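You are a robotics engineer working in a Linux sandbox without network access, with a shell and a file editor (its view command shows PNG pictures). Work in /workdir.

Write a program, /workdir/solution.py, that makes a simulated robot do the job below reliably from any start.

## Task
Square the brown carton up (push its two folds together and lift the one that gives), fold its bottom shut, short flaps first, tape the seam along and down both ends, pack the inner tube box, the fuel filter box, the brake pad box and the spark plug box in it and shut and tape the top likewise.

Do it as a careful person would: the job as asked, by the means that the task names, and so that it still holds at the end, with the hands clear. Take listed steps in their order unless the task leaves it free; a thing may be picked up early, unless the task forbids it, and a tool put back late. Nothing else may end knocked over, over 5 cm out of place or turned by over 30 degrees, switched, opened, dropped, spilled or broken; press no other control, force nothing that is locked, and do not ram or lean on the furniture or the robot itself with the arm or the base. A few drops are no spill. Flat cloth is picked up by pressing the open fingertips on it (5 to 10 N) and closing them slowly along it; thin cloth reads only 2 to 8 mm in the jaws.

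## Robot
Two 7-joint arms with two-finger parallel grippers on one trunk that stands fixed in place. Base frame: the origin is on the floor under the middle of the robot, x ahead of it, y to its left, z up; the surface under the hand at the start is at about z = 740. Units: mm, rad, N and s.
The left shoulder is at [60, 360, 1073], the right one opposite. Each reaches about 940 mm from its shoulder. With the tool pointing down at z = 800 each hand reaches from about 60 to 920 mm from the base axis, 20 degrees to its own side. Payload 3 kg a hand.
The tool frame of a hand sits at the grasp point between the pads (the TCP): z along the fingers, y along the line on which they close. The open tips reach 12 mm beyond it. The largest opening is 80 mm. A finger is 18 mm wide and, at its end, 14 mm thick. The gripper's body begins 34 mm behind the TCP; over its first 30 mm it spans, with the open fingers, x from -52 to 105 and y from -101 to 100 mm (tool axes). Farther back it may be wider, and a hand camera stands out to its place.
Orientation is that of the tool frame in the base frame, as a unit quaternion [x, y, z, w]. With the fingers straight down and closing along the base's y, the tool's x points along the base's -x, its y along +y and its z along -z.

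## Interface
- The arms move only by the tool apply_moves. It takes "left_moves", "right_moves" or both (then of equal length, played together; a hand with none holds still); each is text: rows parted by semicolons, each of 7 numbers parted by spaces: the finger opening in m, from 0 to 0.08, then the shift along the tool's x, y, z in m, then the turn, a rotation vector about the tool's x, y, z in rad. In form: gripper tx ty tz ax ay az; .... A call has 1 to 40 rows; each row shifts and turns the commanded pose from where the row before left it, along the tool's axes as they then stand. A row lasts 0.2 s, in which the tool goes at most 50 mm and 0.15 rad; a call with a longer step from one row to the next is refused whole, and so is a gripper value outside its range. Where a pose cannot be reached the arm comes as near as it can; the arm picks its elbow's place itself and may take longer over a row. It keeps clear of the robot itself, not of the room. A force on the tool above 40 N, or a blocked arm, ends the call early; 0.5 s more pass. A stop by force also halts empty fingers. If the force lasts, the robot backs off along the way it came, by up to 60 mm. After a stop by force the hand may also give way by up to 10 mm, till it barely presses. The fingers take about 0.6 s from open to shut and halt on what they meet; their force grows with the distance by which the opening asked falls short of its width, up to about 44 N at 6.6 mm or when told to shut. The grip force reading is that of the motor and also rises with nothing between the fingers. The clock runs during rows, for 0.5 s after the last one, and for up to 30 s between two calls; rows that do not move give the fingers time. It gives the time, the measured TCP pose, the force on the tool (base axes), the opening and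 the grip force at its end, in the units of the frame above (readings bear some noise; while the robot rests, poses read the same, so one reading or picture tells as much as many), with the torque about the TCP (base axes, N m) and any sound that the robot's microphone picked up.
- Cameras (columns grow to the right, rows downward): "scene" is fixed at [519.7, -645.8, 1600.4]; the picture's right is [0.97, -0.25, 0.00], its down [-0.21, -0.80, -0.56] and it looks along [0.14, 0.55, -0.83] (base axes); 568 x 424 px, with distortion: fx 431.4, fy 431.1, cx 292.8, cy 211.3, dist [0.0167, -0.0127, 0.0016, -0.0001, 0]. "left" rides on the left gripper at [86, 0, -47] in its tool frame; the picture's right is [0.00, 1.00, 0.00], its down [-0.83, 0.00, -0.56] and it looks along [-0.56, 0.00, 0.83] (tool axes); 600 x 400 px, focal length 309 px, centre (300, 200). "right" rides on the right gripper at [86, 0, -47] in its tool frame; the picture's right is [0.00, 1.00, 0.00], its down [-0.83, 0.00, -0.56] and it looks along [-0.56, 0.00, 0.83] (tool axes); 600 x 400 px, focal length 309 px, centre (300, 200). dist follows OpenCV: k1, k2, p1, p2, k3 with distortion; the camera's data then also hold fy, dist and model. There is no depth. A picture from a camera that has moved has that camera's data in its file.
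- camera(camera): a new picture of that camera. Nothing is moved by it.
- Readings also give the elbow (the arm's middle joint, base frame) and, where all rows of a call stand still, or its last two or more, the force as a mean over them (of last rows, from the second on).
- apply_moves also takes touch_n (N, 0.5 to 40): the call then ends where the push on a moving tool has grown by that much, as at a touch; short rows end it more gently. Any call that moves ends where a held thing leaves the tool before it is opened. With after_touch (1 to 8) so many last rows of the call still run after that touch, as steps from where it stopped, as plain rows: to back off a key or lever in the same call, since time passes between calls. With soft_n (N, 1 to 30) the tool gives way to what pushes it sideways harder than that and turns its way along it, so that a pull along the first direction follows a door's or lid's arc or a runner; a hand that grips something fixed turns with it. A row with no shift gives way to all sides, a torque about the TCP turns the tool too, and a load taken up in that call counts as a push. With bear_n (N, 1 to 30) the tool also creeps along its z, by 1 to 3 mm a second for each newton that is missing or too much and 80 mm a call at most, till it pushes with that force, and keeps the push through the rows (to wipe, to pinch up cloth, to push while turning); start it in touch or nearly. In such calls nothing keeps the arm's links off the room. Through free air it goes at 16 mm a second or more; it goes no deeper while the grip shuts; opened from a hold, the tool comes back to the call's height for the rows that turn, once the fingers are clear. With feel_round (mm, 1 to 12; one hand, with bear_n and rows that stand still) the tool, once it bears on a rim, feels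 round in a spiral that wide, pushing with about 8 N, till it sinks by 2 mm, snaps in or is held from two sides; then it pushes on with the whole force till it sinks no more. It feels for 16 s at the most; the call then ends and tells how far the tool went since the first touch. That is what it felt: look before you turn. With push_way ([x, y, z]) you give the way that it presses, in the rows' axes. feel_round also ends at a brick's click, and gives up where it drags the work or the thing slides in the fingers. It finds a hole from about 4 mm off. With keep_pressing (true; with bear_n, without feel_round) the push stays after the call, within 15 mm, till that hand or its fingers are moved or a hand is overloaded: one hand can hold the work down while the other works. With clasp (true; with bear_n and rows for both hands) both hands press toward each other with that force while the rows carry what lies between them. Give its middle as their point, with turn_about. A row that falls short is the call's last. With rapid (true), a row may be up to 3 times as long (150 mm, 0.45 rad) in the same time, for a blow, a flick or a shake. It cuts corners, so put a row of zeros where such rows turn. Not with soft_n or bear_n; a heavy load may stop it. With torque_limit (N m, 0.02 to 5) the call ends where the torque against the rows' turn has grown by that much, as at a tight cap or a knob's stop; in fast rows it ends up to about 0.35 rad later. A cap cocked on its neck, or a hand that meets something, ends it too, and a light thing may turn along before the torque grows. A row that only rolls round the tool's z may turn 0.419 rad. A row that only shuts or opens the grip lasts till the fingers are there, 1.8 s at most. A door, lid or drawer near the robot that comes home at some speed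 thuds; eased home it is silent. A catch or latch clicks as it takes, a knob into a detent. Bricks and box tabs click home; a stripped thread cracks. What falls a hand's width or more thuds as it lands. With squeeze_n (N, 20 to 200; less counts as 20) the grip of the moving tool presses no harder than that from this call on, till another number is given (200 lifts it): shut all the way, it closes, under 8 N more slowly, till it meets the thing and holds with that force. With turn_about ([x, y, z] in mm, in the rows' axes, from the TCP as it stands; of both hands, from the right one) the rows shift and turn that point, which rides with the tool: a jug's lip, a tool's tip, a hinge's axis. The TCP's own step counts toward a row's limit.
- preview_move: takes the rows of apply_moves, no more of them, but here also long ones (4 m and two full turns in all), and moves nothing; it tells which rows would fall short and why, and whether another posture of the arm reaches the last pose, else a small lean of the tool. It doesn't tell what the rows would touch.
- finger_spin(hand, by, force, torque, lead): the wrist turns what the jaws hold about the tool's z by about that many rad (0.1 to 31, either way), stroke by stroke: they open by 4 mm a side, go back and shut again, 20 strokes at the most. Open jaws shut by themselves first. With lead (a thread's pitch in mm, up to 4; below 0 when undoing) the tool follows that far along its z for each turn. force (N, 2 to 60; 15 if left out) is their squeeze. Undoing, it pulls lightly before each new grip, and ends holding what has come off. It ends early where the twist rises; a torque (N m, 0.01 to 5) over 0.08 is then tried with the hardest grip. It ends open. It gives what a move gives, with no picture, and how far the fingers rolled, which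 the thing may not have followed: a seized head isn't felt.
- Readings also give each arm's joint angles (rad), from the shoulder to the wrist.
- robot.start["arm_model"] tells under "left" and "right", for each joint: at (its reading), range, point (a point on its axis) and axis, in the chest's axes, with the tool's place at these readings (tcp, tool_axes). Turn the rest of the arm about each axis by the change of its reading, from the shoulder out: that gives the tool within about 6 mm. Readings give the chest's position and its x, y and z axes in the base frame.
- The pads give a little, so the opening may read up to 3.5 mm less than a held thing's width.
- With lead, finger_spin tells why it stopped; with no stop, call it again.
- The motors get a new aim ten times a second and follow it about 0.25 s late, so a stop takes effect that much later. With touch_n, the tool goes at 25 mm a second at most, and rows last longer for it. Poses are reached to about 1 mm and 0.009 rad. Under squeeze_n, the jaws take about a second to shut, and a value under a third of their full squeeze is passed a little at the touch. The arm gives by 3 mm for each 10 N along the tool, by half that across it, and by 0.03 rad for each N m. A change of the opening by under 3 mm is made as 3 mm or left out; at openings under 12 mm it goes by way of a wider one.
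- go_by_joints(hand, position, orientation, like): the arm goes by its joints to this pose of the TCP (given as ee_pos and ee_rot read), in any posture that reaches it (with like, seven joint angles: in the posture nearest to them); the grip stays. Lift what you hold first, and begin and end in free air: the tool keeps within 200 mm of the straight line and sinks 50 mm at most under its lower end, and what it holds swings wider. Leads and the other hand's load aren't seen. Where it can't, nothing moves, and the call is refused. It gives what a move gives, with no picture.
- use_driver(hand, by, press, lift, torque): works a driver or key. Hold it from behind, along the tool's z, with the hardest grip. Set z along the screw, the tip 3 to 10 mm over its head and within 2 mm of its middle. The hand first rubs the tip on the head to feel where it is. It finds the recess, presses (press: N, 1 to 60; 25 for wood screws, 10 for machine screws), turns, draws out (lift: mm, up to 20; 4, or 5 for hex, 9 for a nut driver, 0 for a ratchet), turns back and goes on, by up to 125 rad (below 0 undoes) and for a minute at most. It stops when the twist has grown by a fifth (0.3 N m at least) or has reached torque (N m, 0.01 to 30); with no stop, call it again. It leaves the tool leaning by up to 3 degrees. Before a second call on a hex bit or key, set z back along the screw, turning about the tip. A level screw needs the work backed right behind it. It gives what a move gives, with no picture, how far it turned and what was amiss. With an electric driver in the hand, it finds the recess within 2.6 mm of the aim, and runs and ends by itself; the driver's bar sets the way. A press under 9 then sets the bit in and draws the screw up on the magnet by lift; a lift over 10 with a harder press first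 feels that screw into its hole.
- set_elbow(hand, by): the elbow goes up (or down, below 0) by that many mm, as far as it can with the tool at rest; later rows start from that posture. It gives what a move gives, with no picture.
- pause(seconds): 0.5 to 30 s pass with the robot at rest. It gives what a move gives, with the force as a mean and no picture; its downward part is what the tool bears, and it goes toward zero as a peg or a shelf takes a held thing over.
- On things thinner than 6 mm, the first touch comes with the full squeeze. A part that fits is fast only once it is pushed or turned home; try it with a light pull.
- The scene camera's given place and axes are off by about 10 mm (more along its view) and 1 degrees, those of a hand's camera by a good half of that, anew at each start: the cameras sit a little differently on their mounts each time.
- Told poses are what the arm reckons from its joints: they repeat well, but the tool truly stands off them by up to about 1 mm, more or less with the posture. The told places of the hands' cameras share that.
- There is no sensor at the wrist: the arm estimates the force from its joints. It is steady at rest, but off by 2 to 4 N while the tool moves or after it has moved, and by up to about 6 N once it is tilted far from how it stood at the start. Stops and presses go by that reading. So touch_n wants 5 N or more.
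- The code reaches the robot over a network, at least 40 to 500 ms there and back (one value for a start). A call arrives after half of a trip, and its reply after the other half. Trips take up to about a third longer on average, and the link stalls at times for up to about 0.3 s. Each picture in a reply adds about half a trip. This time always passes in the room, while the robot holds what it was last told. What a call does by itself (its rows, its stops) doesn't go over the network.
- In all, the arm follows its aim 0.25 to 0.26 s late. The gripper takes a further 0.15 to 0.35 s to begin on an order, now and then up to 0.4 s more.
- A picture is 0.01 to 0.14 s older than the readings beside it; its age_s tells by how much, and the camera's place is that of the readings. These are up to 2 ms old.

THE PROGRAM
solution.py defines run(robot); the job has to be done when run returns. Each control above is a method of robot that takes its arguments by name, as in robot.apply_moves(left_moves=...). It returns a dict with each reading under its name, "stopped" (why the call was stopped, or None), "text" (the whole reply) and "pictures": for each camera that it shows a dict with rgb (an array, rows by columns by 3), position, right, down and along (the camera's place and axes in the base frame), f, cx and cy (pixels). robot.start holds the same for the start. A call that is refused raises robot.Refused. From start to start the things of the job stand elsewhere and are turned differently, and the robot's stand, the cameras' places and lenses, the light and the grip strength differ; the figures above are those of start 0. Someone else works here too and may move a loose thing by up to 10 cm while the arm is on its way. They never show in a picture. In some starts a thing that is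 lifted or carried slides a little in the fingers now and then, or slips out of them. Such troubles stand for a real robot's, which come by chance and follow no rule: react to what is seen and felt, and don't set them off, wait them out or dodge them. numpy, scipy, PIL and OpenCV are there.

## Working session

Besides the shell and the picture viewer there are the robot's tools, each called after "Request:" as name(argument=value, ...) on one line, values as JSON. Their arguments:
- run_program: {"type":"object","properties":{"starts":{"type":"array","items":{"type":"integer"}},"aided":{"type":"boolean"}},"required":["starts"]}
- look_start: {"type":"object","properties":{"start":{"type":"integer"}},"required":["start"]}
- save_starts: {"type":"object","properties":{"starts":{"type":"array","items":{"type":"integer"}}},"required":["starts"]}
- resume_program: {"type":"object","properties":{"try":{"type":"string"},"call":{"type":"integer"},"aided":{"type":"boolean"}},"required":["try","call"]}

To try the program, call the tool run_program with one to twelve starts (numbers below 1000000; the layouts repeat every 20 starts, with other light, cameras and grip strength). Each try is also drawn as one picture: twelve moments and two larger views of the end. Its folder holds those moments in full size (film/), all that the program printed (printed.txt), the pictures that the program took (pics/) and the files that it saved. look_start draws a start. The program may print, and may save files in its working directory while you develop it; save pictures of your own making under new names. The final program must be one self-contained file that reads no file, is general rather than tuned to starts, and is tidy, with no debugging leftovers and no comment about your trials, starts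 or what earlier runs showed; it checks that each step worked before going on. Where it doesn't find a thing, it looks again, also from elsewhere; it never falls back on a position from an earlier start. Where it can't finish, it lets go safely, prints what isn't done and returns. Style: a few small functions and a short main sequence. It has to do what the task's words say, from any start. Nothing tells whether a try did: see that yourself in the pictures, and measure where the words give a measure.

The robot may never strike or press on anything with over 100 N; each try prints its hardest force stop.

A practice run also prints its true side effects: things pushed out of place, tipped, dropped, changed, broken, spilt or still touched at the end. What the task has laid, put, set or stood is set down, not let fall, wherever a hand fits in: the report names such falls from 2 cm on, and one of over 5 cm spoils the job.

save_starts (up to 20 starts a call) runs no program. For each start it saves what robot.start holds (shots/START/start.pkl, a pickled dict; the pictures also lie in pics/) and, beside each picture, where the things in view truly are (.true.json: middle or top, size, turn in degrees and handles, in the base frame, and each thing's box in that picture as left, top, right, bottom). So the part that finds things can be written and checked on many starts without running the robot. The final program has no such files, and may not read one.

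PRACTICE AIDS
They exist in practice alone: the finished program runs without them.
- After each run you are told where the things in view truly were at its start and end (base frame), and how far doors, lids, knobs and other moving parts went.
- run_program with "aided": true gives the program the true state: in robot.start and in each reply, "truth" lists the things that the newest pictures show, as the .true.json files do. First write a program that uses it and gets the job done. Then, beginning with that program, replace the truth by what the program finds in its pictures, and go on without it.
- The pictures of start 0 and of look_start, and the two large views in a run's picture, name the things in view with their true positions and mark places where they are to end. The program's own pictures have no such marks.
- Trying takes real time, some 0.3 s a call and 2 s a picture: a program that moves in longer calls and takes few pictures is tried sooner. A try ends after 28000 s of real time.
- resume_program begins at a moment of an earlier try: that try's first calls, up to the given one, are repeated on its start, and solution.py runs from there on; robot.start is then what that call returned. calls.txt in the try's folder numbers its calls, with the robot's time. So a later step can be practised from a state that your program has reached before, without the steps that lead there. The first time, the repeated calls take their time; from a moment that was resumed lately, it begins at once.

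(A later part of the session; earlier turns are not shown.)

```bash
cd /workdir && cat src/a_core.py src/b_things.py src/c_poses.py
```

```text
"""Squares a flat carton up, tapes its bottom, packs four boxes and tapes its top.

Lengths are in mm, angles in degrees (joints in rad), poses are 4 x 4 matrices in the base frame.
"""
import cv2
import numpy as np
from scipy.optimize import least_squares
from scipy.spatial import cKDTree
from scipy.spatial.distance import cdist
from scipy.spatial.transform import Rotation

HANDS = ('left', 'right')
SIDE = {'left': 1, 'right': -1}
OTHER = {'left': 'right', 'right': 'left'}
X, Y, Z = np.eye(3)
TABLE = 740.0


class Trouble(Exception):
    """A step has not worked."""


class Failure(Exception):
    """The job cannot be finished."""


# ---------------------------------------------------------------- geometry

def unit(v):
    return np.asarray(v, float) / np.linalg.norm(v)


def sin(deg):
    return np.sin(np.radians(deg))


def cos(deg):
    return np.cos(np.radians(deg))


def rot(vec):
    return cv2.Rodrigues(np.array(vec, float))[0]


def rotvec(R):
    return cv2.Rodrigues(np.ascontiguousarray(R))[0].ravel()


def pose(p=(0, 0, 0), R=np.eye(3)):
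    T = np.eye(4)
    T[:3, :3], T[:3, 3] = R, p
    return T


def shift(x=0, y=0, z=0):
    return pose((x, y, z))


def turn(axis, deg):
    return pose(R=rot(np.radians(deg) * np.asarray(axis)))


def inv(T):
    return pose(-T[:3, :3].T @ T[:3, 3], T[:3, :3].T)


def apply(T, points):
    return np.asarray(points, float) @ T[:3, :3].T + T[:3, 3]


def tool(point, along, camera_side, at=(0, 0, 0)):
    """The tool pose that has its point `at` on `point`, with the fingers `along` a direction."""
    z = unit(along)
    x = unit(camera_side - z * (z @ camera_side))
    R = np.column_stack([x, np.cross(z, x), z])
    return pose(np.asarray(point, float) - R @ at, R)


def between(A, B, s):
    R = A[:3, :3] @ rot(s * rotvec(A[:3, :3].T @ B[:3, :3]))
    return pose(A[:3, 3] + s * (B[:3, 3] - A[:3, 3]), R)


def gap(A, B):
    """The distance (mm) and the angle (rad) between two poses."""
    return np.linalg.norm(A[:3, 3] - B[:3, 3]), np.linalg.norm(rotvec(A[:3, :3].T @ B[:3, :3]))


def raised(T, height):
    return shift(z=max(0, TABLE + height - T[2, 3])) @ T


def together(steps):
    """Both hands' paths from a list of their poses."""
    return {h: [step[h] for step in steps] for h in HANDS}


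# ---------------------------------------------------------------- the arms

# Balls (x, y, z, radius) that cover a hand with its wrist, and a forearm (back from the wrist, towards its inner side).
HAND_BALLS = np.array([(0, 0, -230, 48), (0, 0, -180, 48), (0, 0, -130, 48), (0, -65, -70, 38), (0, 65, -70, 38), (88, 0, -66, 22)])
FOREARM_BALLS = np.array([(390, 0, 85), (300, 0, 60), (240, 0, 60), (170, 75, 40), (110, 75, 40), (50, 75, 40), (0, 75, 52), (0, 0, 52)])


def hand_balls(T):
    return np.c_[apply(T, HAND_BALLS[:, :3]), HAND_BALLS[:, 3]]


class Arm:
    """A model of one arm that follows a path as the real one does (damped least squares)."""

    def __init__(self, start, hand):
        model, chest = start['arm_model'][hand], np.array(start['chest position'])
        self.side, self.at = SIDE[hand], np.array(model['at'])
        self.low, self.high = np.array(model['range']).T
        self.points = np.array(model['point']) + chest
        self.axes = np.array([unit(a) for a in model['axis']])
        self.cross = np.array([np.cross(np.eye(3), a) for a in self.axes])
        self.tcp = pose(np.array(model['tcp']) + chest, rot(rotvec(np.array(model['tool_axes']).T)))
        self.neighbour = np.zeros((1, 4))       # the balls of the other arm and of tall things

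    def forward(self, q):
        """The tool's pose and each joint's point and axis."""
        d = (q - self.at)[:, None, None]
        T = np.tile(np.eye(4), (7, 1, 1))
        T[:, :3, :3] += np.sin(d) * self.cross + (1 - np.cos(d)) * self.cross @ self.cross
        T[:, :3, 3] = self.points - np.einsum('nij,nj->ni', T[:, :3, :3], self.points)
        for i in range(1, 7):
            T[i] = T[i - 1] @ T[i]
        points = np.einsum('nij,nj->ni', T[:, :3, :3], self.points) + T[:, :3, 3]
        return T[6] @ self.tcp, points, np.einsum('nij,nj->ni', T[:, :3, :3], self.axes)

    def solve(self, goal, q, rounds=40, weight=1.0):
        """Joint angles near q for a pose, or None. With weight 0 only the position counts."""
        for _ in range(rounds):
            T, points, axes = self.forward(q)
            miss = np.r_[(goal[:3, 3] - T[:3, 3]) / 300, weight * rotvec(goal[:3, :3] @ T[:3, :3].T)]
            if np.abs(miss).max() < 1e-3:
                return q
            arm = (T[:3, 3] - points) / 300
            J = np.vstack([(axes[:, [1, 2, 0]] * arm[:, [2, 0, 1]] - axes[:, [2, 0, 1]] * arm[:, [1, 2, 0]]).T, weight * axes.T])
            step = J.T @ np.linalg.solve(J @ J.T + 1e-3 * np.eye(6), miss)
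            free = (q + step > self.low) & (q + step < self.high)
            if not free.all():
                J = J * free
                step = J.T @ np.linalg.solve(J @ J.T + 1e-3 * np.eye(6), miss)
            q = np.clip(q + step * 0.4 / max(0.4, np.abs(step).max()), self.low, self.high)
        return None

    def forearm(self, points, axes):
        return np.c_[points[5] + self.side * FOREARM_BALLS[:, :2] @ (axes[4], -axes[5]), FOREARM_BALLS[:, 2]]

    def ease(self, q):
        """How far (about in rad) a posture is from joint limits, the table, the trunk and the shoulder's housing.
        It counts for less where the forearm is near its neighbours."""
        T, points, axes = self.forward(q)
        elbow, wrist, camera = points[3], points[5], apply(T, (108, 0, -25)) - points[1]
        housing = np.linalg.norm(camera - axes[1] * np.clip(camera @ axes[1], -85, 85))
        own = min(0.5, (q - self.low).min(), (self.high - q).min(), q[3] - 0.6, (elbow[2] - 950) / 250,
                  (self.side * elbow[1] - 60) / 250, (wrist[2] - 850) / 100, (housing - 80) / 150)
        balls = self.forearm(points, axes)
        apart = (cdist(balls[:, :3], self.neighbour[:, :3]) - balls[:, 3:] - self.neighbour[:, 3]).min()
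        return own * np.interp(apart, (-60, 0, 50), (0.02, 0.2, 1))

    def follow(self, q, path):
        """The least ease on a path that begins in the posture q (below 0: not all is reached), and the last posture."""
        A, least = self.forward(q)[0], self.ease(q)
        for B in path:
            mm, rad = gap(A, B)
            count = int(max(mm / 60, rad / 0.25)) + 1
            for k in range(1, count + 1):
                q = self.solve(between(A, B, k / count), q, 10)
                if q is None:
                    return -9.0, None
                least = min(least, self.ease(q))
            A = B
        return least, q

    def best_posture(self, path, q, tries=40):
        """The posture in which to begin a path, preferring those near q, and its ease."""
        rng = np.random.default_rng(0)
        seeds = [q] + list(rng.uniform([-1.2, -0.3, -1.2, 1, -2, 0.2, -3.6], [1.2, 1.2, 1.2, 2.8, 2, 2.5, 2], (tries, 7)))
        found, best = [], (-np.inf, None, -9.0)
        for seed in seeds:
            new = self.solve(path[0], seed)
            if new is not None and all(np.abs(new - old).max() > 0.25 for old in found):
                found.append(new)
                ease = self.follow(new, path[1:])[0]
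                score = ease - 0.025 * np.abs(new - q).sum()
                if score > best[0]:
                    best = score, new, ease
        return best[1:]

    def above(self, T, height):
        """The pose over T at some height, moved towards the shoulder or away from it as the arm's reach asks."""
        T = raised(T, height)
        for _ in range(30):
            wrist = apply(inv(T), self.points[1]) + 210 * Z
            reach = np.hypot(np.hypot(*wrist[:2]) - 88, wrist[2])
            if 290 < reach < 690:
                break
            T = pose(10 * np.sign(reach - 500) * unit((self.points[1] - T[:3, 3]) * (1, 1, 0))) @ T
        return T


class Rig:
    """The robot, with the poses and openings that its hands were last told."""

    def __init__(self, robot):
        self.robot, self.now = robot, robot.start
        self.arm = {h: Arm(robot.start, h) for h in HANDS}
        self.aim = {h: self.pose(h) for h in HANDS}
        self.jaw = {h: min(80.0, self.width(h)) for h in HANDS}
        self.scenery = lambda: np.zeros((0, 4))     # gives balls that cover the tall things

    def pose(self, hand):
        return pose(self.now[hand + '_ee_pos'], Rotation.from_quat(self.now[hand + '_ee_rot']).as_matrix())

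    def joints(self, hand):
        return np.array(self.now[hand + '_joint angles'])

    def force(self, hand):
        return np.array(self.now[hand + '_contact_force'])

    def width(self, hand):
        return self.now[hand + '_gripper_width']

    def holds(self, hand):
        return self.jaw[hand] == 0 and self.width(hand) > 10

    def heard(self, sound):
        return any(sound in line for line in self.now['text'].splitlines() if line.startswith('heard'))

    def rows(self, hand, path):
        rows = []
        for A, B in zip([self.aim[hand]] + path, path):
            D = inv(A) @ B
            rows.append(' '.join('%.6f' % v for v in (self.jaw[hand] / 1000, *D[:3, 3] / 1000, *rotvec(D[:3, :3]))))
        return '; '.join(rows)

    def move(self, step=35, swing=0.13, rest=0, options=None, **paths):
        """Moves one hand or both in step through their poses. Tells whether the move was cut short."""
        paths = {h: list(p) if np.ndim(p) == 3 else [p] for h, p in paths.items()}
        fine = {h: [self.aim[h]] for h in paths}
        for goals in zip(*paths.values()):
            legs = {h: (fine[h][-1], goal) for h, goal in zip(paths, goals)}
            count = int(max(max(mm / step, rad / swing) for mm, rad in (gap(*leg) for leg in legs.values()))) + 1
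            for h, leg in legs.items():
                fine[h] += [between(*leg, k / count) for k in range(1, count + 1)]
        fine = {h: p[1:] + p[-1:] * rest for h, p in fine.items()}
        for first in range(0, len(next(iter(fine.values()))), 40):
            part = {h: p[first:first + 40] for h, p in fine.items()}
            self.now = self.robot.apply_moves(**{h + '_moves': self.rows(h, p) for h, p in part.items()}, **(options or {}))
            cut = self.now['stopped'] or 'out of reach' in self.now['text']
            for h, p in part.items():
                self.aim[h] = self.pose(h) if cut else p[-1]
            if cut:
                return True
        return False

    def go(self, *args, **paths):
        """A move that nothing should cut short."""
        if self.move(*args, **paths):
            raise Trouble(self.now['stopped'] or 'a pose is out of reach')

    def grip(self, squeeze=None, **openings):
        self.jaw.update(openings)
        self.move(options=squeeze and {'squeeze_n': squeeze}, **{h: self.aim[h] for h in openings})

    def hop(self, hand, T, q):
        self.now = self.robot.go_by_joints(hand=hand, position=T[:3, 3].tolist(), like=q.tolist(),
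                                           orientation=Rotation.from_matrix(T[:3, :3]).as_quat().tolist())
        self.aim[hand] = self.pose(hand)
        if self.now['stopped']:
            raise Trouble(self.now['stopped'])

    def swing_to(self, hand, T, q, depth=0):
        """Goes by the joints to the pose T in the posture q, halving the way where the hand would sink or the arm refuses."""
        arm, half, middle = self.arm[hand], (self.joints(hand) + q) / 2, between(self.aim[hand], T, 0.5)
        if depth == 3 or arm.forward(half)[0][2, 3] > middle[2, 3] - 40:
            try:
                return self.hop(hand, T, q)
            except self.robot.Refused:
                if depth == 3:
                    raise Trouble('the %s arm finds no way' % hand)
        level = arm.solve(middle, half, weight=0.0)
        half = half if level is None else level
        self.swing_to(hand, arm.forward(half)[0], half, depth + 1)
        self.swing_to(hand, T, q, depth + 1)

    def minding(self, hand, beside=()):
        """A hand's arm, which knows where the tall things and the other arm are and in which poses the other hand is going to be."""
        other = self.arm[OTHER[hand]]
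        T, points, axes = other.forward(self.joints(OTHER[hand]))
        self.arm[hand].neighbour = np.vstack([self.scenery(), other.forearm(points, axes)] + [hand_balls(B) for B in (T, *beside)])
        return self.arm[hand]

    def travel(self, hand, path, height, beside=()):
        """Goes by way of a safe height to the path's first pose, in a posture that suits all of the path.
        The posture is changed higher up, since the hand swings out as it does so."""
        arm = self.minding(hand, beside)
        self.aim[hand] = self.pose(hand)
        up, over, higher, high = (arm.above(T, z) for z in (height, height + 80) for T in (self.aim[hand], path[0]))
        ease = arm.follow(self.joints(hand), [up, over] + path)[0]
        q, best = (None, -9) if ease > 0.3 else arm.best_posture([high, over] + path, self.joints(hand))
        if max(ease, best) < 0:
            raise Trouble('the %s arm does not reach' % hand)
        if ease > min(best - 0.1, 0.3):
            self.go(48, **{hand: [up, over, path[0]]})
        else:
            rise = [up, higher] if arm.follow(self.joints(hand), [up, higher])[0] > 0.08 else [up]
            if self.move(48, **{hand: rise}) and self.now['stopped']:
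                raise Trouble(self.now['stopped'])
            self.swing_to(hand, high, q)
            self.go(48, **{hand: [over, path[0]]})

    def bring(self, paths, height, jaw):
        """Both hands travel to the start of their paths."""
        self.jaw.update(left=jaw, right=jaw)
        for hand in HANDS:
            self.travel(hand, paths[hand], height, paths[OTHER[hand]])

    def let_go(self):
        """What a hand still holds is lowered until it rests. Then the hands rise."""
        for hand in reversed(HANDS):
            if self.holds(hand):
                here = self.pose(hand)
                self.move(10, options={'touch_n': 8}, **{hand: shift(z=TABLE + 15 - here[2, 3]) @ here})
                self.grip(**{hand: min(80, self.width(hand) + 10)})
            self.move(**{hand: self.arm[hand].above(self.aim[hand], 300)})


def persistent(step):
    """A step that has not worked is begun anew, after the hands have let go."""
    def attempts(rig, *args):
        for _ in range(9):
            try:
                return step(rig, *args)
            except Trouble as trouble:
                why = str(trouble)
                print('Trying again: %s.' % why)
                rig.let_go()
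        raise Failure(why)
    return attempts


# ---------------------------------------------------------------- the things
# A shape is a list of convex parts, each given by its corners. Its frame lies on the table.

LONG, SHORT, FLAP, CARD = 210.0, 150.0, 75.0, 3.5
FLOOR = 2 * CARD
HINGE = {'bottom': 187.0, 'top': 112.5}     # the height of the long flaps' hinges with that side up
BOXES = {'inner tube box': ('blue', (105, 50, 44)), 'fuel filter box': ('green', (75, 42, 40)),
         'brake pad box': ('red', (80, 52, 22)), 'spark plug box': ('yellow', (88, 28, 26))}


def block(xs, ys, zs):
    return np.array([(x, y, z) for x in xs for y in ys for z in zs], float)


def drum(x, y, radius, zs):
    return np.array([(x + radius * cos(a), y + radius * sin(a), z) for a in range(0, 360, 15) for z in zs])


def box_shape(length, width, height, base=0):
    return lambda: [block((-length / 2, length / 2), (-width / 2, width / 2), (base, base + height))]


def box_sides(length, width, height):
    return box_shape(length, width, height), box_shape(length, height, width), box_shape(width, height, length)


def askew_shape(corners):
    """A box that rests on something else: pitched, rolled and with its middle at the height z."""
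    return lambda pitch, roll, z: [apply(shift(z=z) @ turn(Y, pitch) @ turn(X, roll), corners - corners.mean(0))]


def gun_shape(roll=0, spin=0, height=29):
    """The tape gun, with its frame under the roll's middle and x towards the roller. Unturned, it lies on its good side."""
    plate = np.array([(x, y, z) for x, y in ((-70, -39), (-71, 19), (27, 20), (105, -52), (99, -61)) for z in (-29, -27)])
    parts = [drum(0, 0, 54, (-24.5, 24)), block((-189, -59.5), (-37.5, -15.5), (-13, 12)), drum(104.5, -59.2, 12, (-26.5, 25)), plate]
    parts = [apply(shift(z=height) @ turn(X, roll) @ turn(Z, spin), part) for part in parts]
    return lambda: parts


def gun_sides():
    """The gun on its good side, turned over, and standing on either edge."""
    return gun_shape(), gun_shape(180, 0, 27), gun_shape(-90, -21.2, 54), gun_shape(90, 6.5, 59)


def flat_shape():
    """The flat carton, with its frame on the crease that rests on the table and y towards the left fold."""
    return [block((-131, 131), (0, 207), (0, CARD)), block((-131, 131), (-148, 60), (9, 12.7)), block((-128.5, 128.5), (60, 207), (5, 9))]


def shut_shape(side, skew, *flaps):
    """The carton with its bottom or its top up and shut, and x along its long side. Its corners are out of square by the skew."""
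    walls = block((-LONG / 2 - CARD, LONG / 2 + CARD), (-SHORT / 2 - CARD, SHORT / 2 + CARD), (0, HINGE[side] + 1))
    return lambda: [part @ np.array([[1, 0, 0], [sin(skew), cos(skew), 0], [0, 0, 1]]) for part in (walls, *flaps)]


def open_shape(side):
    """The same with the upper flaps (both short ones, the left and the right one) folded inward by their angles."""
    def shape(skew, short, left, right):
        flaps = []
        for s, angle in ((1, left), (-1, right)):
            flaps.append(apply(shift(s * LONG / 2, 0, HINGE[side] - CARD) @ turn(Y, -s * short), block((0, s * CARD), (-71, 71), (0, FLAP))))
            flaps.append(apply(shift(0, s * SHORT / 2, HINGE[side]) @ turn(X, s * angle), block((-103, 103), (0, s * CARD), (0, FLAP))))
        return shut_shape(side, skew, *flaps)()
    return shape


def lying_shape(far):
    """The carton on a short wall, leaning to the left by the skew. It reaches `far` beyond its walls' middle."""
    def shape(skew):
        corners = block((-130, far), (-SHORT / 2 - CARD, SHORT / 2 + CARD), (0, LONG + 2 * CARD))
        return [corners @ np.array([[1, 0, 0], [0, 1, 0], [0, sin(skew), cos(skew)]])]
    return shape


def solid(xs, ys, zs, spacing=12):
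    """Points all through a block."""
    return block(*(np.linspace(a, b, int(abs(b - a) / spacing) + 2) for a, b in (xs, ys, zs)))


def hand_points(jaw):
    """Points all through a hand, in its tool frame: body, camera, bracket, wrist and fingers."""
    parts = [((-20, 20), (-102, 102), (-105, -34)), ((20, 106), (-12, 12), (-82, -50)), ((-52, -20), (-17, 17), (-82, -46)),
             ((-45, 45), (-45, 45), (-260, -105), 20)]
    for s in (1, -1):
        parts += [((-9, 9), (s * jaw / 2, s * (jaw / 2 + 14)), (-10, 12), 7), ((-10, 10), (s * jaw / 2, s * (jaw / 2 + 25)), (-34, -12), 7)]
    return np.vstack([solid(*part) for part in parts])


class Thing:
    """A thing on the table, with a shape for each side that it may lie on. Its state is x, y, yaw and the
    angles that its shape takes."""

    def __init__(self, name, colour, *sides):
        self.name, self.colour, self.sides, self.shape, self.state = name, colour, sides, sides[0], np.zeros(3)
        self.ground = 'bare'        # the colour that it is seen against

    @property
    def size(self):
        return np.ptp(self.shape()[0], axis=0)

    @property
    def frame(self):
        return place(*self.state[:3])

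    def become(self, shape, frame, *angles):
        self.shape, self.state = shape, np.r_[frame[:2, 3], np.degrees(np.arctan2(frame[1, 0], frame[0, 0])), angles]

    def parts(self, state=None):
        state = self.state if state is None else state
        T = place(*state[:3])
        return [apply(T, part) for part in self.shape(*state[3:])]


def place(x, y, yaw):
    return pose((x, y, TABLE)) @ turn(Z, yaw)


# ---------------------------------------------------------------- hand poses on the carton
# `rim` is the standing carton's frame at the height of its long flaps' hinges.

# A quarter turn away from the robot: the middle's height before and after, the spot to hold, the hands' lean and slope.
FLIPS = {'stand': (108.5, 130.5, (0, 45), -58, 14), 'tip': (130.5, 108.5, (-30, 20), -58, 0), 'right': (108.5, 59, (-38, 55), -75, 14)}

# A finger's way round a flap: the flap's angle, the distance from the hinge and the finger's outward lean.
SHORT_ARC = ((-12, 58, 3), (0, 58, 3), (20, 56, 5), (40, 52, 9), (60, 48, 12), (90, 42, 15), (130, 42, 13), (90, 42, 15), (55, 48, 12))
LONG_ARC = ((-66, 92, 30), (-72, 64, 30), (-56, 58, 30), (-35, 58, 25), (-15, 58, 20), (0, 58, 20), (20, 56, 20), (40, 52, 25),
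            (60, 48, 30), (75, 46, 30), (88, 46, 30))
END_ARC = ((125, 100), (125, 52), (40, 46), (22, 35), (7, 21), (2, 10), (0, 0), (0, -9))      # the y and z of end_hold


def lifted(poses, mm):
    return {h: shift(z=mm) @ T for h, T in poses.items()}


def station(spot, hand):
    """A pose beside the work spot in which the hand's camera sees all of the carton."""
    out = SIDE[hand] * spot[:3, 1]
    return tool(spot[:3, 3] + 250 * out + 290 * Z, -Z * cos(14) - out * sin(14), out)


def drag_poses(edge, z):
    """Both hands with their fingertips on top of the flat carton."""
    return {'left': edge @ tool((0, 165, z - 3), -Z * cos(15) - Y * sin(15), Y, at=(-9, 0, 12)),
            'right': edge @ tool((0, -80, z), -Z, -Y, at=(0, 0, 12))}


def fold_poses(edge, left, right, leans=(0, 0), press=0.0):
    """Both hands with the sides of their fingers on the two folds. `edge` is the frame of the crease that rests
    on the table; the long wall rises from it to the left by the angle `left`, the short one by `right`."""
    skin = CARD * sin((left + right) / 2) - press
    folds = (0, LONG * cos(left) + skin, 5 + LONG * sin(left)), (0, -SHORT * cos(right) - skin, 6 + SHORT * sin(right))
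    return {h: edge @ tool(fold, (0, -SIDE[h] * sin(lean), -cos(lean)), SIDE[h] * Y, at=(-9, 0, 8))
            for h, fold, lean in zip(HANDS, folds, leans)}


def opening_stages(edge, spot):
    """The carton opens past square, so that its creases set, on its way to the spot, and lies down there on a
    short wall. Each stage holds the arguments of fold_poses."""
    last = spot @ shift(y=SHORT / 2 + 1)
    stages = [(between(edge, last, (1 - cos(a)) / (1 - cos(66.5))), a, a, [np.clip(0.8 * a - 12, 0, 32)] * 2, max(0, 180 * cos(a) - 165))
              for a in (6, 10, 15, 22, 30, 37, 45, 52, 60, 64, 66.5)]
    return stages + [(last, left, right, (32, lean), 0) for left, right, lean in ((60, 55, 32), (62, 36, 28), (65, 24, 20), (68, 16, 20))]


def flip_poses(flip, here, there, angle, lift, squeeze):
    """Both hands with their fingertips on the long walls, `angle` degrees into a quarter turn from here to there."""
    before, after, (x, z), lean, slope = FLIPS[flip]
    middle = between(here, there, angle / 90) @ shift(z=before * cos(angle) + after * sin(angle) + lift) @ turn(Y, angle)
    top = X * sin(lean) + Z * cos(lean)
    return {h: middle @ tool((x, s * (SHORT / 2 + CARD - squeeze), z), -s * Y * cos(slope) - top * sin(slope), top, at=(9, 0, 12))
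            for h, s in SIDE.items()}


def flip_way(flip, here, there):
    return [flip_poses(flip, here, there, angle, 12, 4) for angle in range(0, 91, 10)] + [flip_poses(flip, here, there, 90, 1, 4)]


def wall_poses(frame, z, gap):
    """Both hands from above, with their fingertips `gap` away from the long walls."""
    return {h: frame @ tool((0, s * (SHORT / 2 + CARD + gap), z), -s * Y - Z, s * Y, at=(-9, 0, 12)) for h, s in SIDE.items()}


def flap_pose(hinge, out, camera_side, angle, radius, lean, finger=0.0, aside=0):
    """A fingertip (at the tool's y = `finger`) on the outside of a flap that is folded by `angle`."""
    along, face = Z * cos(angle) - out * sin(angle), out * cos(angle) + Z * sin(angle)
    T = tool(hinge + radius * along, -Z * cos(lean) - out * sin(lean) - aside, camera_side, at=(0, finger, 5))
    return pose(face * (CARD + np.abs(face @ T[:3, :3]) @ (9, 7, 7))) @ T


def short_flap_poses(rim, *arc):
    """The left hand's inner finger on the far short flap and the right one's on the near one."""
    return {h: rim @ flap_pose(s * X * LONG / 2 - Z * CARD, s * X, s * (Y * cos(10) + X * sin(10)), *arc, finger=-47, aside=0.45 * s * Y)
            for h, s in SIDE.items()}


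def long_flap_pose(rim, hand, *arc):
    s = SIDE[hand]
    return rim @ flap_pose(np.array([18 - 28 * s, s * SHORT / 2, 0]), s * Y, s * Y, *arc)


def short_hold(rim, z, y=48):
    """The left hand with a finger on each short flap, clear of the right long flap's way."""
    return rim @ tool((0, y, z), -Z, Y, at=(0, 0, 12))


def end_hold(rim, z, y=0):
    """The left hand with a finger on each long flap, at their near end."""
    return rim @ shift(-62, y, CARD + z) @ turn(Z, -35) @ turn(Y, -25) @ tool((0, 0, 0), -Z, -X, at=(9, 0, 12))


def side_hold(rim, z):
    """The left hand with a finger on the left long flap, clear of the tape's way."""
    return rim @ shift(z=z) @ flap_pose(np.array([20, SHORT / 2, 0]), Y, -X, 90, 17, 42, finger=-47)


def step_aside(rim):
    return [end_hold(rim, 35), end_hold(rim, 70, 110), rim @ shift(y=50) @ inv(rim) @ side_hold(rim, 42), side_hold(rim, 12)]


def spread_poses(rim, angle):
    """Both hands on the insides of the long flaps, which are bent outward by `angle`."""
    lean = 15 if angle < 30 else 5
    return {h: rim @ tool((0, s * (SHORT / 2 + 58 * sin(angle)), 58 * cos(angle)), -Z * cos(lean) - s * Y * sin(lean), s * Y, at=(9, 0, 12))
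            for h, s in SIDE.items()}


# Ways to hold a box by one end: the hand's tilt, and how far in from the end and down from the top it grips.
BOX_GRIPS = ((0, 25, 2), (24, 14, 7), (35, 6, 3))
# Each box's lane (its y in the carton) and the grip that suits its layer.
PACKING = {'inner tube box': (-25, 1), 'fuel filter box': (30, 2), 'brake pad box': (-25, 0), 'spark plug box': (30, 0)}


def box_grip(box, tilt, inward, down):
    length, _, height = box.size
    return tool((inward - length / 2, 0, height - down), X * sin(tilt) - Z * cos(tilt), X)


def box_ways(grip):
    return [[turn(Z, end) @ grip] for end in (0, 180)]


def shove_pose(thing, yaw, lean):
    """The shut fingers on top of a thing. If they lean, they touch it on the side from which they come."""
    top = thing.frame @ shift(*0.3 * np.sign(lean) * thing.size[:2] * (cos(yaw), sin(yaw)), np.sort(thing.shape()[0][:, 2])[-4:].mean())
    return top @ turn(Z, yaw) @ turn(Y, lean) @ tool((0, 0, 0), -Z, X, at=(9 * np.sign(lean), 0, 12))


def put_pose(frame, x, y):
    """The hand as deep in the carton as its body, which lies across the long walls, lets it go."""
    return frame @ tool((x, y, 81), -Z, -np.sign(x) * X)


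def peer_pose(frame, end):
    """A pose towards one end (1 or -1) from which the hand's camera sees all of the carton's floor."""
    return frame @ tool((28 * end, 0, 262), -end * X * sin(15) - Z * cos(15), -end * X)


# The gun is held tilted, so that its handle's end rests against the hand's camera and its weight cannot turn it.
GUN_GRIP = shift(-78.5, -26.2, 27) @ turn(Y, -17) @ tool((0, 0, 0), -Z, -X)
ROLLER = np.array([105, -57.2, 29])
HANDLE = 22.0       # its width between the fingers
LEG = 52.0          # how far the tape runs down the ends

# The way of the handle's end (x, z, the fingers' tilt) when the gun is lifted till it hangs, and when it is laid down again.
GUN_UP = ((-171, 28, 0), (-171, 330, 25), (-171, 330, 0))
GUN_DOWN = ((55, 330, 0), (55, 330, 25), *((116 - 287 * cos(a) + 28 * sin(a), 287 * sin(a) + 28 * cos(a), a / 3) for a in (72, 55, 35, 20, 8, 0)))
# The height and the tilt of a gun that is set on its edge, tipped over and left.
GUN_OVER = ((50, 0), (8, 0), (2, 25), (1, 48), (70, 48))


def hang_pose(face, camera_side, x, z, tilt):
    return tool((x, -26.5 * face, z), X * sin(tilt) - Z * cos(tilt), camera_side)


def roll_grip(tilt):
    """The fingers on the roll of a gun that stands on its edge and is tipped to the right."""
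    return shift(y=-29) @ turn(X, tilt) @ tool((0, 29, 98), -Z, -X)


def roller_pose(rim, x, z, lean, wind=0):
    """The right hand with the gun's roller at (x, z) across the seam and the handle leaning towards the robot.
    The hand leans further by `wind`, the angle by which the gun is expected to yield in the fingers."""
    gun = rim @ shift(x, 0, z) @ turn(Y, -lean) @ pose(R=np.column_stack([-Z, X, -Y])) @ pose(-ROLLER)
    return gun @ pose(GUN_GRIP[:3, 3], rot(np.radians(wind) * Z) @ GUN_GRIP[:3, :3])


def roller_path(rim, way, step):
    """The poses in which the roller runs straight from one point (the arguments of roller_pose) to the next."""
    way = [np.r_[point, 0][:4] for point in way]
    legs = [np.linspace(a, b, int(np.abs((a - b) * (1, 1, 3, 3)).max() / step) + 2)[1:] for a, b in zip(way, way[1:])]
    return [roller_pose(rim, *point) for point in np.vstack(legs)]
```

```bash
cd /workdir && cat dev/e33.py; cat src/j_main.py src/i_pack.py
```

```text
def run(robot):
    side = SIDE_
    rig, table = restore(robot, BLOB, shut_shape(side, 1.8))
    print('grip', rig.now['right_grasp_force']); table.home = table.gun.frame; rim = rim_of(table, side)
    for k in range(TIMES):
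        try:
            if k:
                rig.travel('left', [end_hold(rim, 40), end_hold(rim, -9)] + step_aside(rim), HINGE[side] + 120); rig.jaw['left'] = 80; rig.go(10, left=end_hold(rim, -9)); take_gun(rig, table)
            tape_seam(rig, table, side)
        except Trouble as why: print('TROUBLE', why); rig.move(right=shift(z=100) @ rig.aim['right'])
        try:
            rig.move(left=pose(60 * table.carton.frame[:3, 1] + 90 * Z) @ rig.aim['left'])
            bring_gun_home(rig, table, False); table.inspect(); rim = rim_of(table, side)
            peek_ends(rig, table)
        except Exception: print(traceback.format_exc()[-600:])
    builtins.print('\n'.join(l[:130] for l in LINES if l.strip() and 'heard:' not in l and ' see ' not in l and '==' not in l))
SIDE_ = 'top'; TIMES = 1


# ---------------------------------------------------------------- the job

def shut_and_tape(rig, table, side):
    """After a mishap the gun is brought home, and the flaps are shut from where they stand and taped anew."""
    carton, skew = table.carton, table.carton.state[3]
    for _ in range(6):
        try:
            if carton.state[5:].max() < -35:
                crease_short_flaps(rig, table, side)
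                skew = carton.state[3]
            fold_long_flaps(rig, table, side)
            hold_shut(rig, table, side, skew)
            take_gun(rig, table)
            table.home = table.gun.frame
            tape_seam(rig, table, side)
            taped = True
        except Trouble as why:
            print('Shutting the %s: %s.' % (side, why))
            rig.move(right=shift(z=100) @ rig.aim['right'])
            taped = False
        rig.move(left=pose(60 * carton.frame[:3, 1] + 90 * Z) @ rig.aim['left'])
        stages = flap_states(table, side, skew)
        carton.become(*((shut_shape(side, skew), carton.frame) if taped else stages[4]))
        bring_gun_home(rig, table, last=taped and side == 'top')
        if table.inspect(*stages[1:5 if taped else 6]) and taped:
            return
    raise Failure('the %s is not taped' % side)


def set_up(rig, table):
    table.survey()
    make_room(rig, table)
    square_up(rig, table)


def close_bottom(rig, table):
    flip(rig, table, 'stand', table.stand('bottom'), open_shape('bottom'), 0, 0, 0, 0)
    straighten(rig, table, 'bottom', table.stand('bottom'), 35)
    spread_flaps(rig, table, 'bottom')
    shut_and_tape(rig, table, 'bottom')


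def turn_upright(rig, table):
    straighten(rig, table, 'bottom', table.stand('taped'), 15)
    flip(rig, table, 'tip', table.spot, lying_shape(59), 0)
    flip(rig, table, 'right', table.stand('top'), open_shape('top'), 0, 0, 0, 0)
    straighten(rig, table, 'top', table.stand('top'), 35)


def pack(rig, table):
    spread_flaps(rig, table, 'top')
    for box in table.boxes:
        pack_box(rig, table, box)


def close_top(rig, table):
    table.inspect()
    shut_and_tape(rig, table, 'top')


def run(robot):
    rig = Rig(robot)
    table = Table(rig)
    left = [(set_up, 'squaring the carton up'), (close_bottom, 'shutting and taping its bottom'), (turn_upright, 'turning it upright'),
            (pack, 'packing the boxes'), (close_top, 'shutting and taping its top')]
    try:
        while left:
            left[0][0](rig, table)
            left.pop(0)
    except (Trouble, Failure, robot.Refused) as why:
        print('Stopped: %s. Not done: %s.' % (why, ', '.join(name for _, name in left)))
        rig.let_go()


# ---------------------------------------------------------------- packing

def heights(boxes, points):
    """How high the packed boxes or the floor reach under some points."""
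    tops = np.full(len(points), TABLE + FLOOR)
    for box in boxes:
        over = (np.abs(apply(inv(box.frame), points)[:, :2]) < box.size[:2] / 2 + 2.5).all(1)
        tops[over] = np.maximum(tops[over], box.parts()[0][:, 2].max())
    return tops


def plan_put(rig, table, hand, box, grip):
    """The best way to set a box that is held by this grip into the carton: a cost, the grip, the hand's pose and the
    height at which the box comes to rest. A good one lets it settle by little, where it lies steady and well under the flaps."""
    length, width, height = box.size
    underside, options = solid((-length / 2, length / 2), (-width / 2, width / 2), (0, 0), 8), []
    fingers = solid((-9, 9), (-width / 2 - 20, width / 2 + 20), (12, 12))
    for x, y in block((-47, -37, -27, -17, -7, 7, 17, 27, 37, 47), np.clip(range(-30, 31, 4), width / 2 - 48, 48 - width / 2), [0])[:, :2]:
        put = put_pose(table.carton.frame, x, y)
        points = np.vstack([apply(put @ inv(grip), underside), apply(put, fingers)])
        tops = heights(table.packed, points)
        put = shift(z=max(0, (tops - points[:, 2]).max() + 1)) @ put
        rest = tops[:len(underside)].max()
        bearing = underside[tops[:len(underside)] > rest - 6, :2]
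        steady = min(-bearing.min(0).max(), bearing.max(0).min())
        fall = apply(put @ inv(grip), (0, 0, height / 2))[2] - rest - height / 2
        stray = abs(y - PACKING[box.name][0]) / 4 + abs(abs(x) - 25) / 10
        options.append((fall + stray + 2 * max(0, 14 - steady) + 3 * max(0, rest + height - TABLE - 80), grip, put, rest - TABLE))
    options.sort(key=lambda option: option[0])
    return next((option for option in options if reach(rig, hand, option[2]) > 0.05), options[0])


def choose_grip(rig, table, hand, box):
    """The grip that sets a box into the carton best, among those for which there is room."""
    options = sorted((plan_put(rig, table, hand, box, box_grip(box, *way)) for way in BOX_GRIPS), key=lambda option: option[0])
    room = table.room(box)
    return next((option for option in options if option[0] < options[0][0] + 18
                 and plan_take(rig, hand, room, box.frame, box_ways(option[1]), box.size[1], 4)), options[0])[1]


def put_in(rig, table, hand, box, grip):
    """The box is lowered into the carton, which the other hand looks at first. It is let go only when it is well down."""
    for touch in (8, 11, 14, 17):
        table.inspect(hands=[OTHER[hand]])
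        put, rest = plan_put(rig, table, hand, box, grip)[2:]
        rig.travel(hand, [shift(z=60) @ put, put], 280)
        rig.move(8, options={'touch_n': touch}, **{hand: put})
        if not rig.holds(hand) or rig.pose(hand)[2, 3] < put[2, 3] + 10 or touch == 17:
            break
        rig.go(**{hand: shift(z=200) @ put})
    rig.grip(**{hand: box.size[1] + 10})
    box.become(box_shape(*box.size, rest), put @ inv(grip))


def is_inside(rig, table, hand, box):
    """Looks into the carton from one end and, if need be, from the other. If the box is there, it counts as packed,
    where it is seen to lie."""
    frame = table.carton.frame
    inside = footprint([apply(frame, block((-LONG / 2, LONG / 2), (-SHORT / 2, SHORT / 2), [0]))])
    for end in sorted((1, -1), key=lambda end: gap(peer_pose(frame, end), rig.aim[hand])[1]):
        views = table.look_from({hand: peer_pose(frame, end)}, 262)
        if (top_view(views, box.colour, 30)[0] * inside).sum() * CELL ** 2 > 300:
            break
    else:
        return False
    box.ground = 'brown'
    if not table.track(box, views):
        bases = {FLOOR} | {other.parts()[0][:, 2].max() - TABLE for other in table.packed}
        find_any_side(box, views, inside, [box_shape(*np.ptp(side()[0], axis=0), base) for side in box.sides for base in bases])
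    table.loose.remove(box)
    table.packed.append(box)
    return True


@persistent
def pack_box(rig, table, box):
    hand = 'left' if apply(inv(table.carton.frame), box.frame[:3, 3])[1] > -60 else 'right'
    if box.shape not in box.sides:
        carry_aside(rig, table, box, lambda frame: True)
        table.seek(box, *HANDS)
        raise Trouble('the %s was lying askew' % box.name)
    grip = choose_grip(rig, table, hand, box)
    if not grasp(rig, table, hand, box, box_ways(grip), box.size[1], 20):
        raise Trouble('the %s has not been gripped yet' % box.name)
    try:
        put_in(rig, table, hand, box, grip)
    except Trouble as why:
        print('The %s: %s.' % (box.name, why))
        rig.let_go()
    if not is_inside(rig, table, hand, box):
        table.seek(box, *HANDS)
        table.inspect()
        raise Trouble('the %s is not in the carton' % box.name)
```

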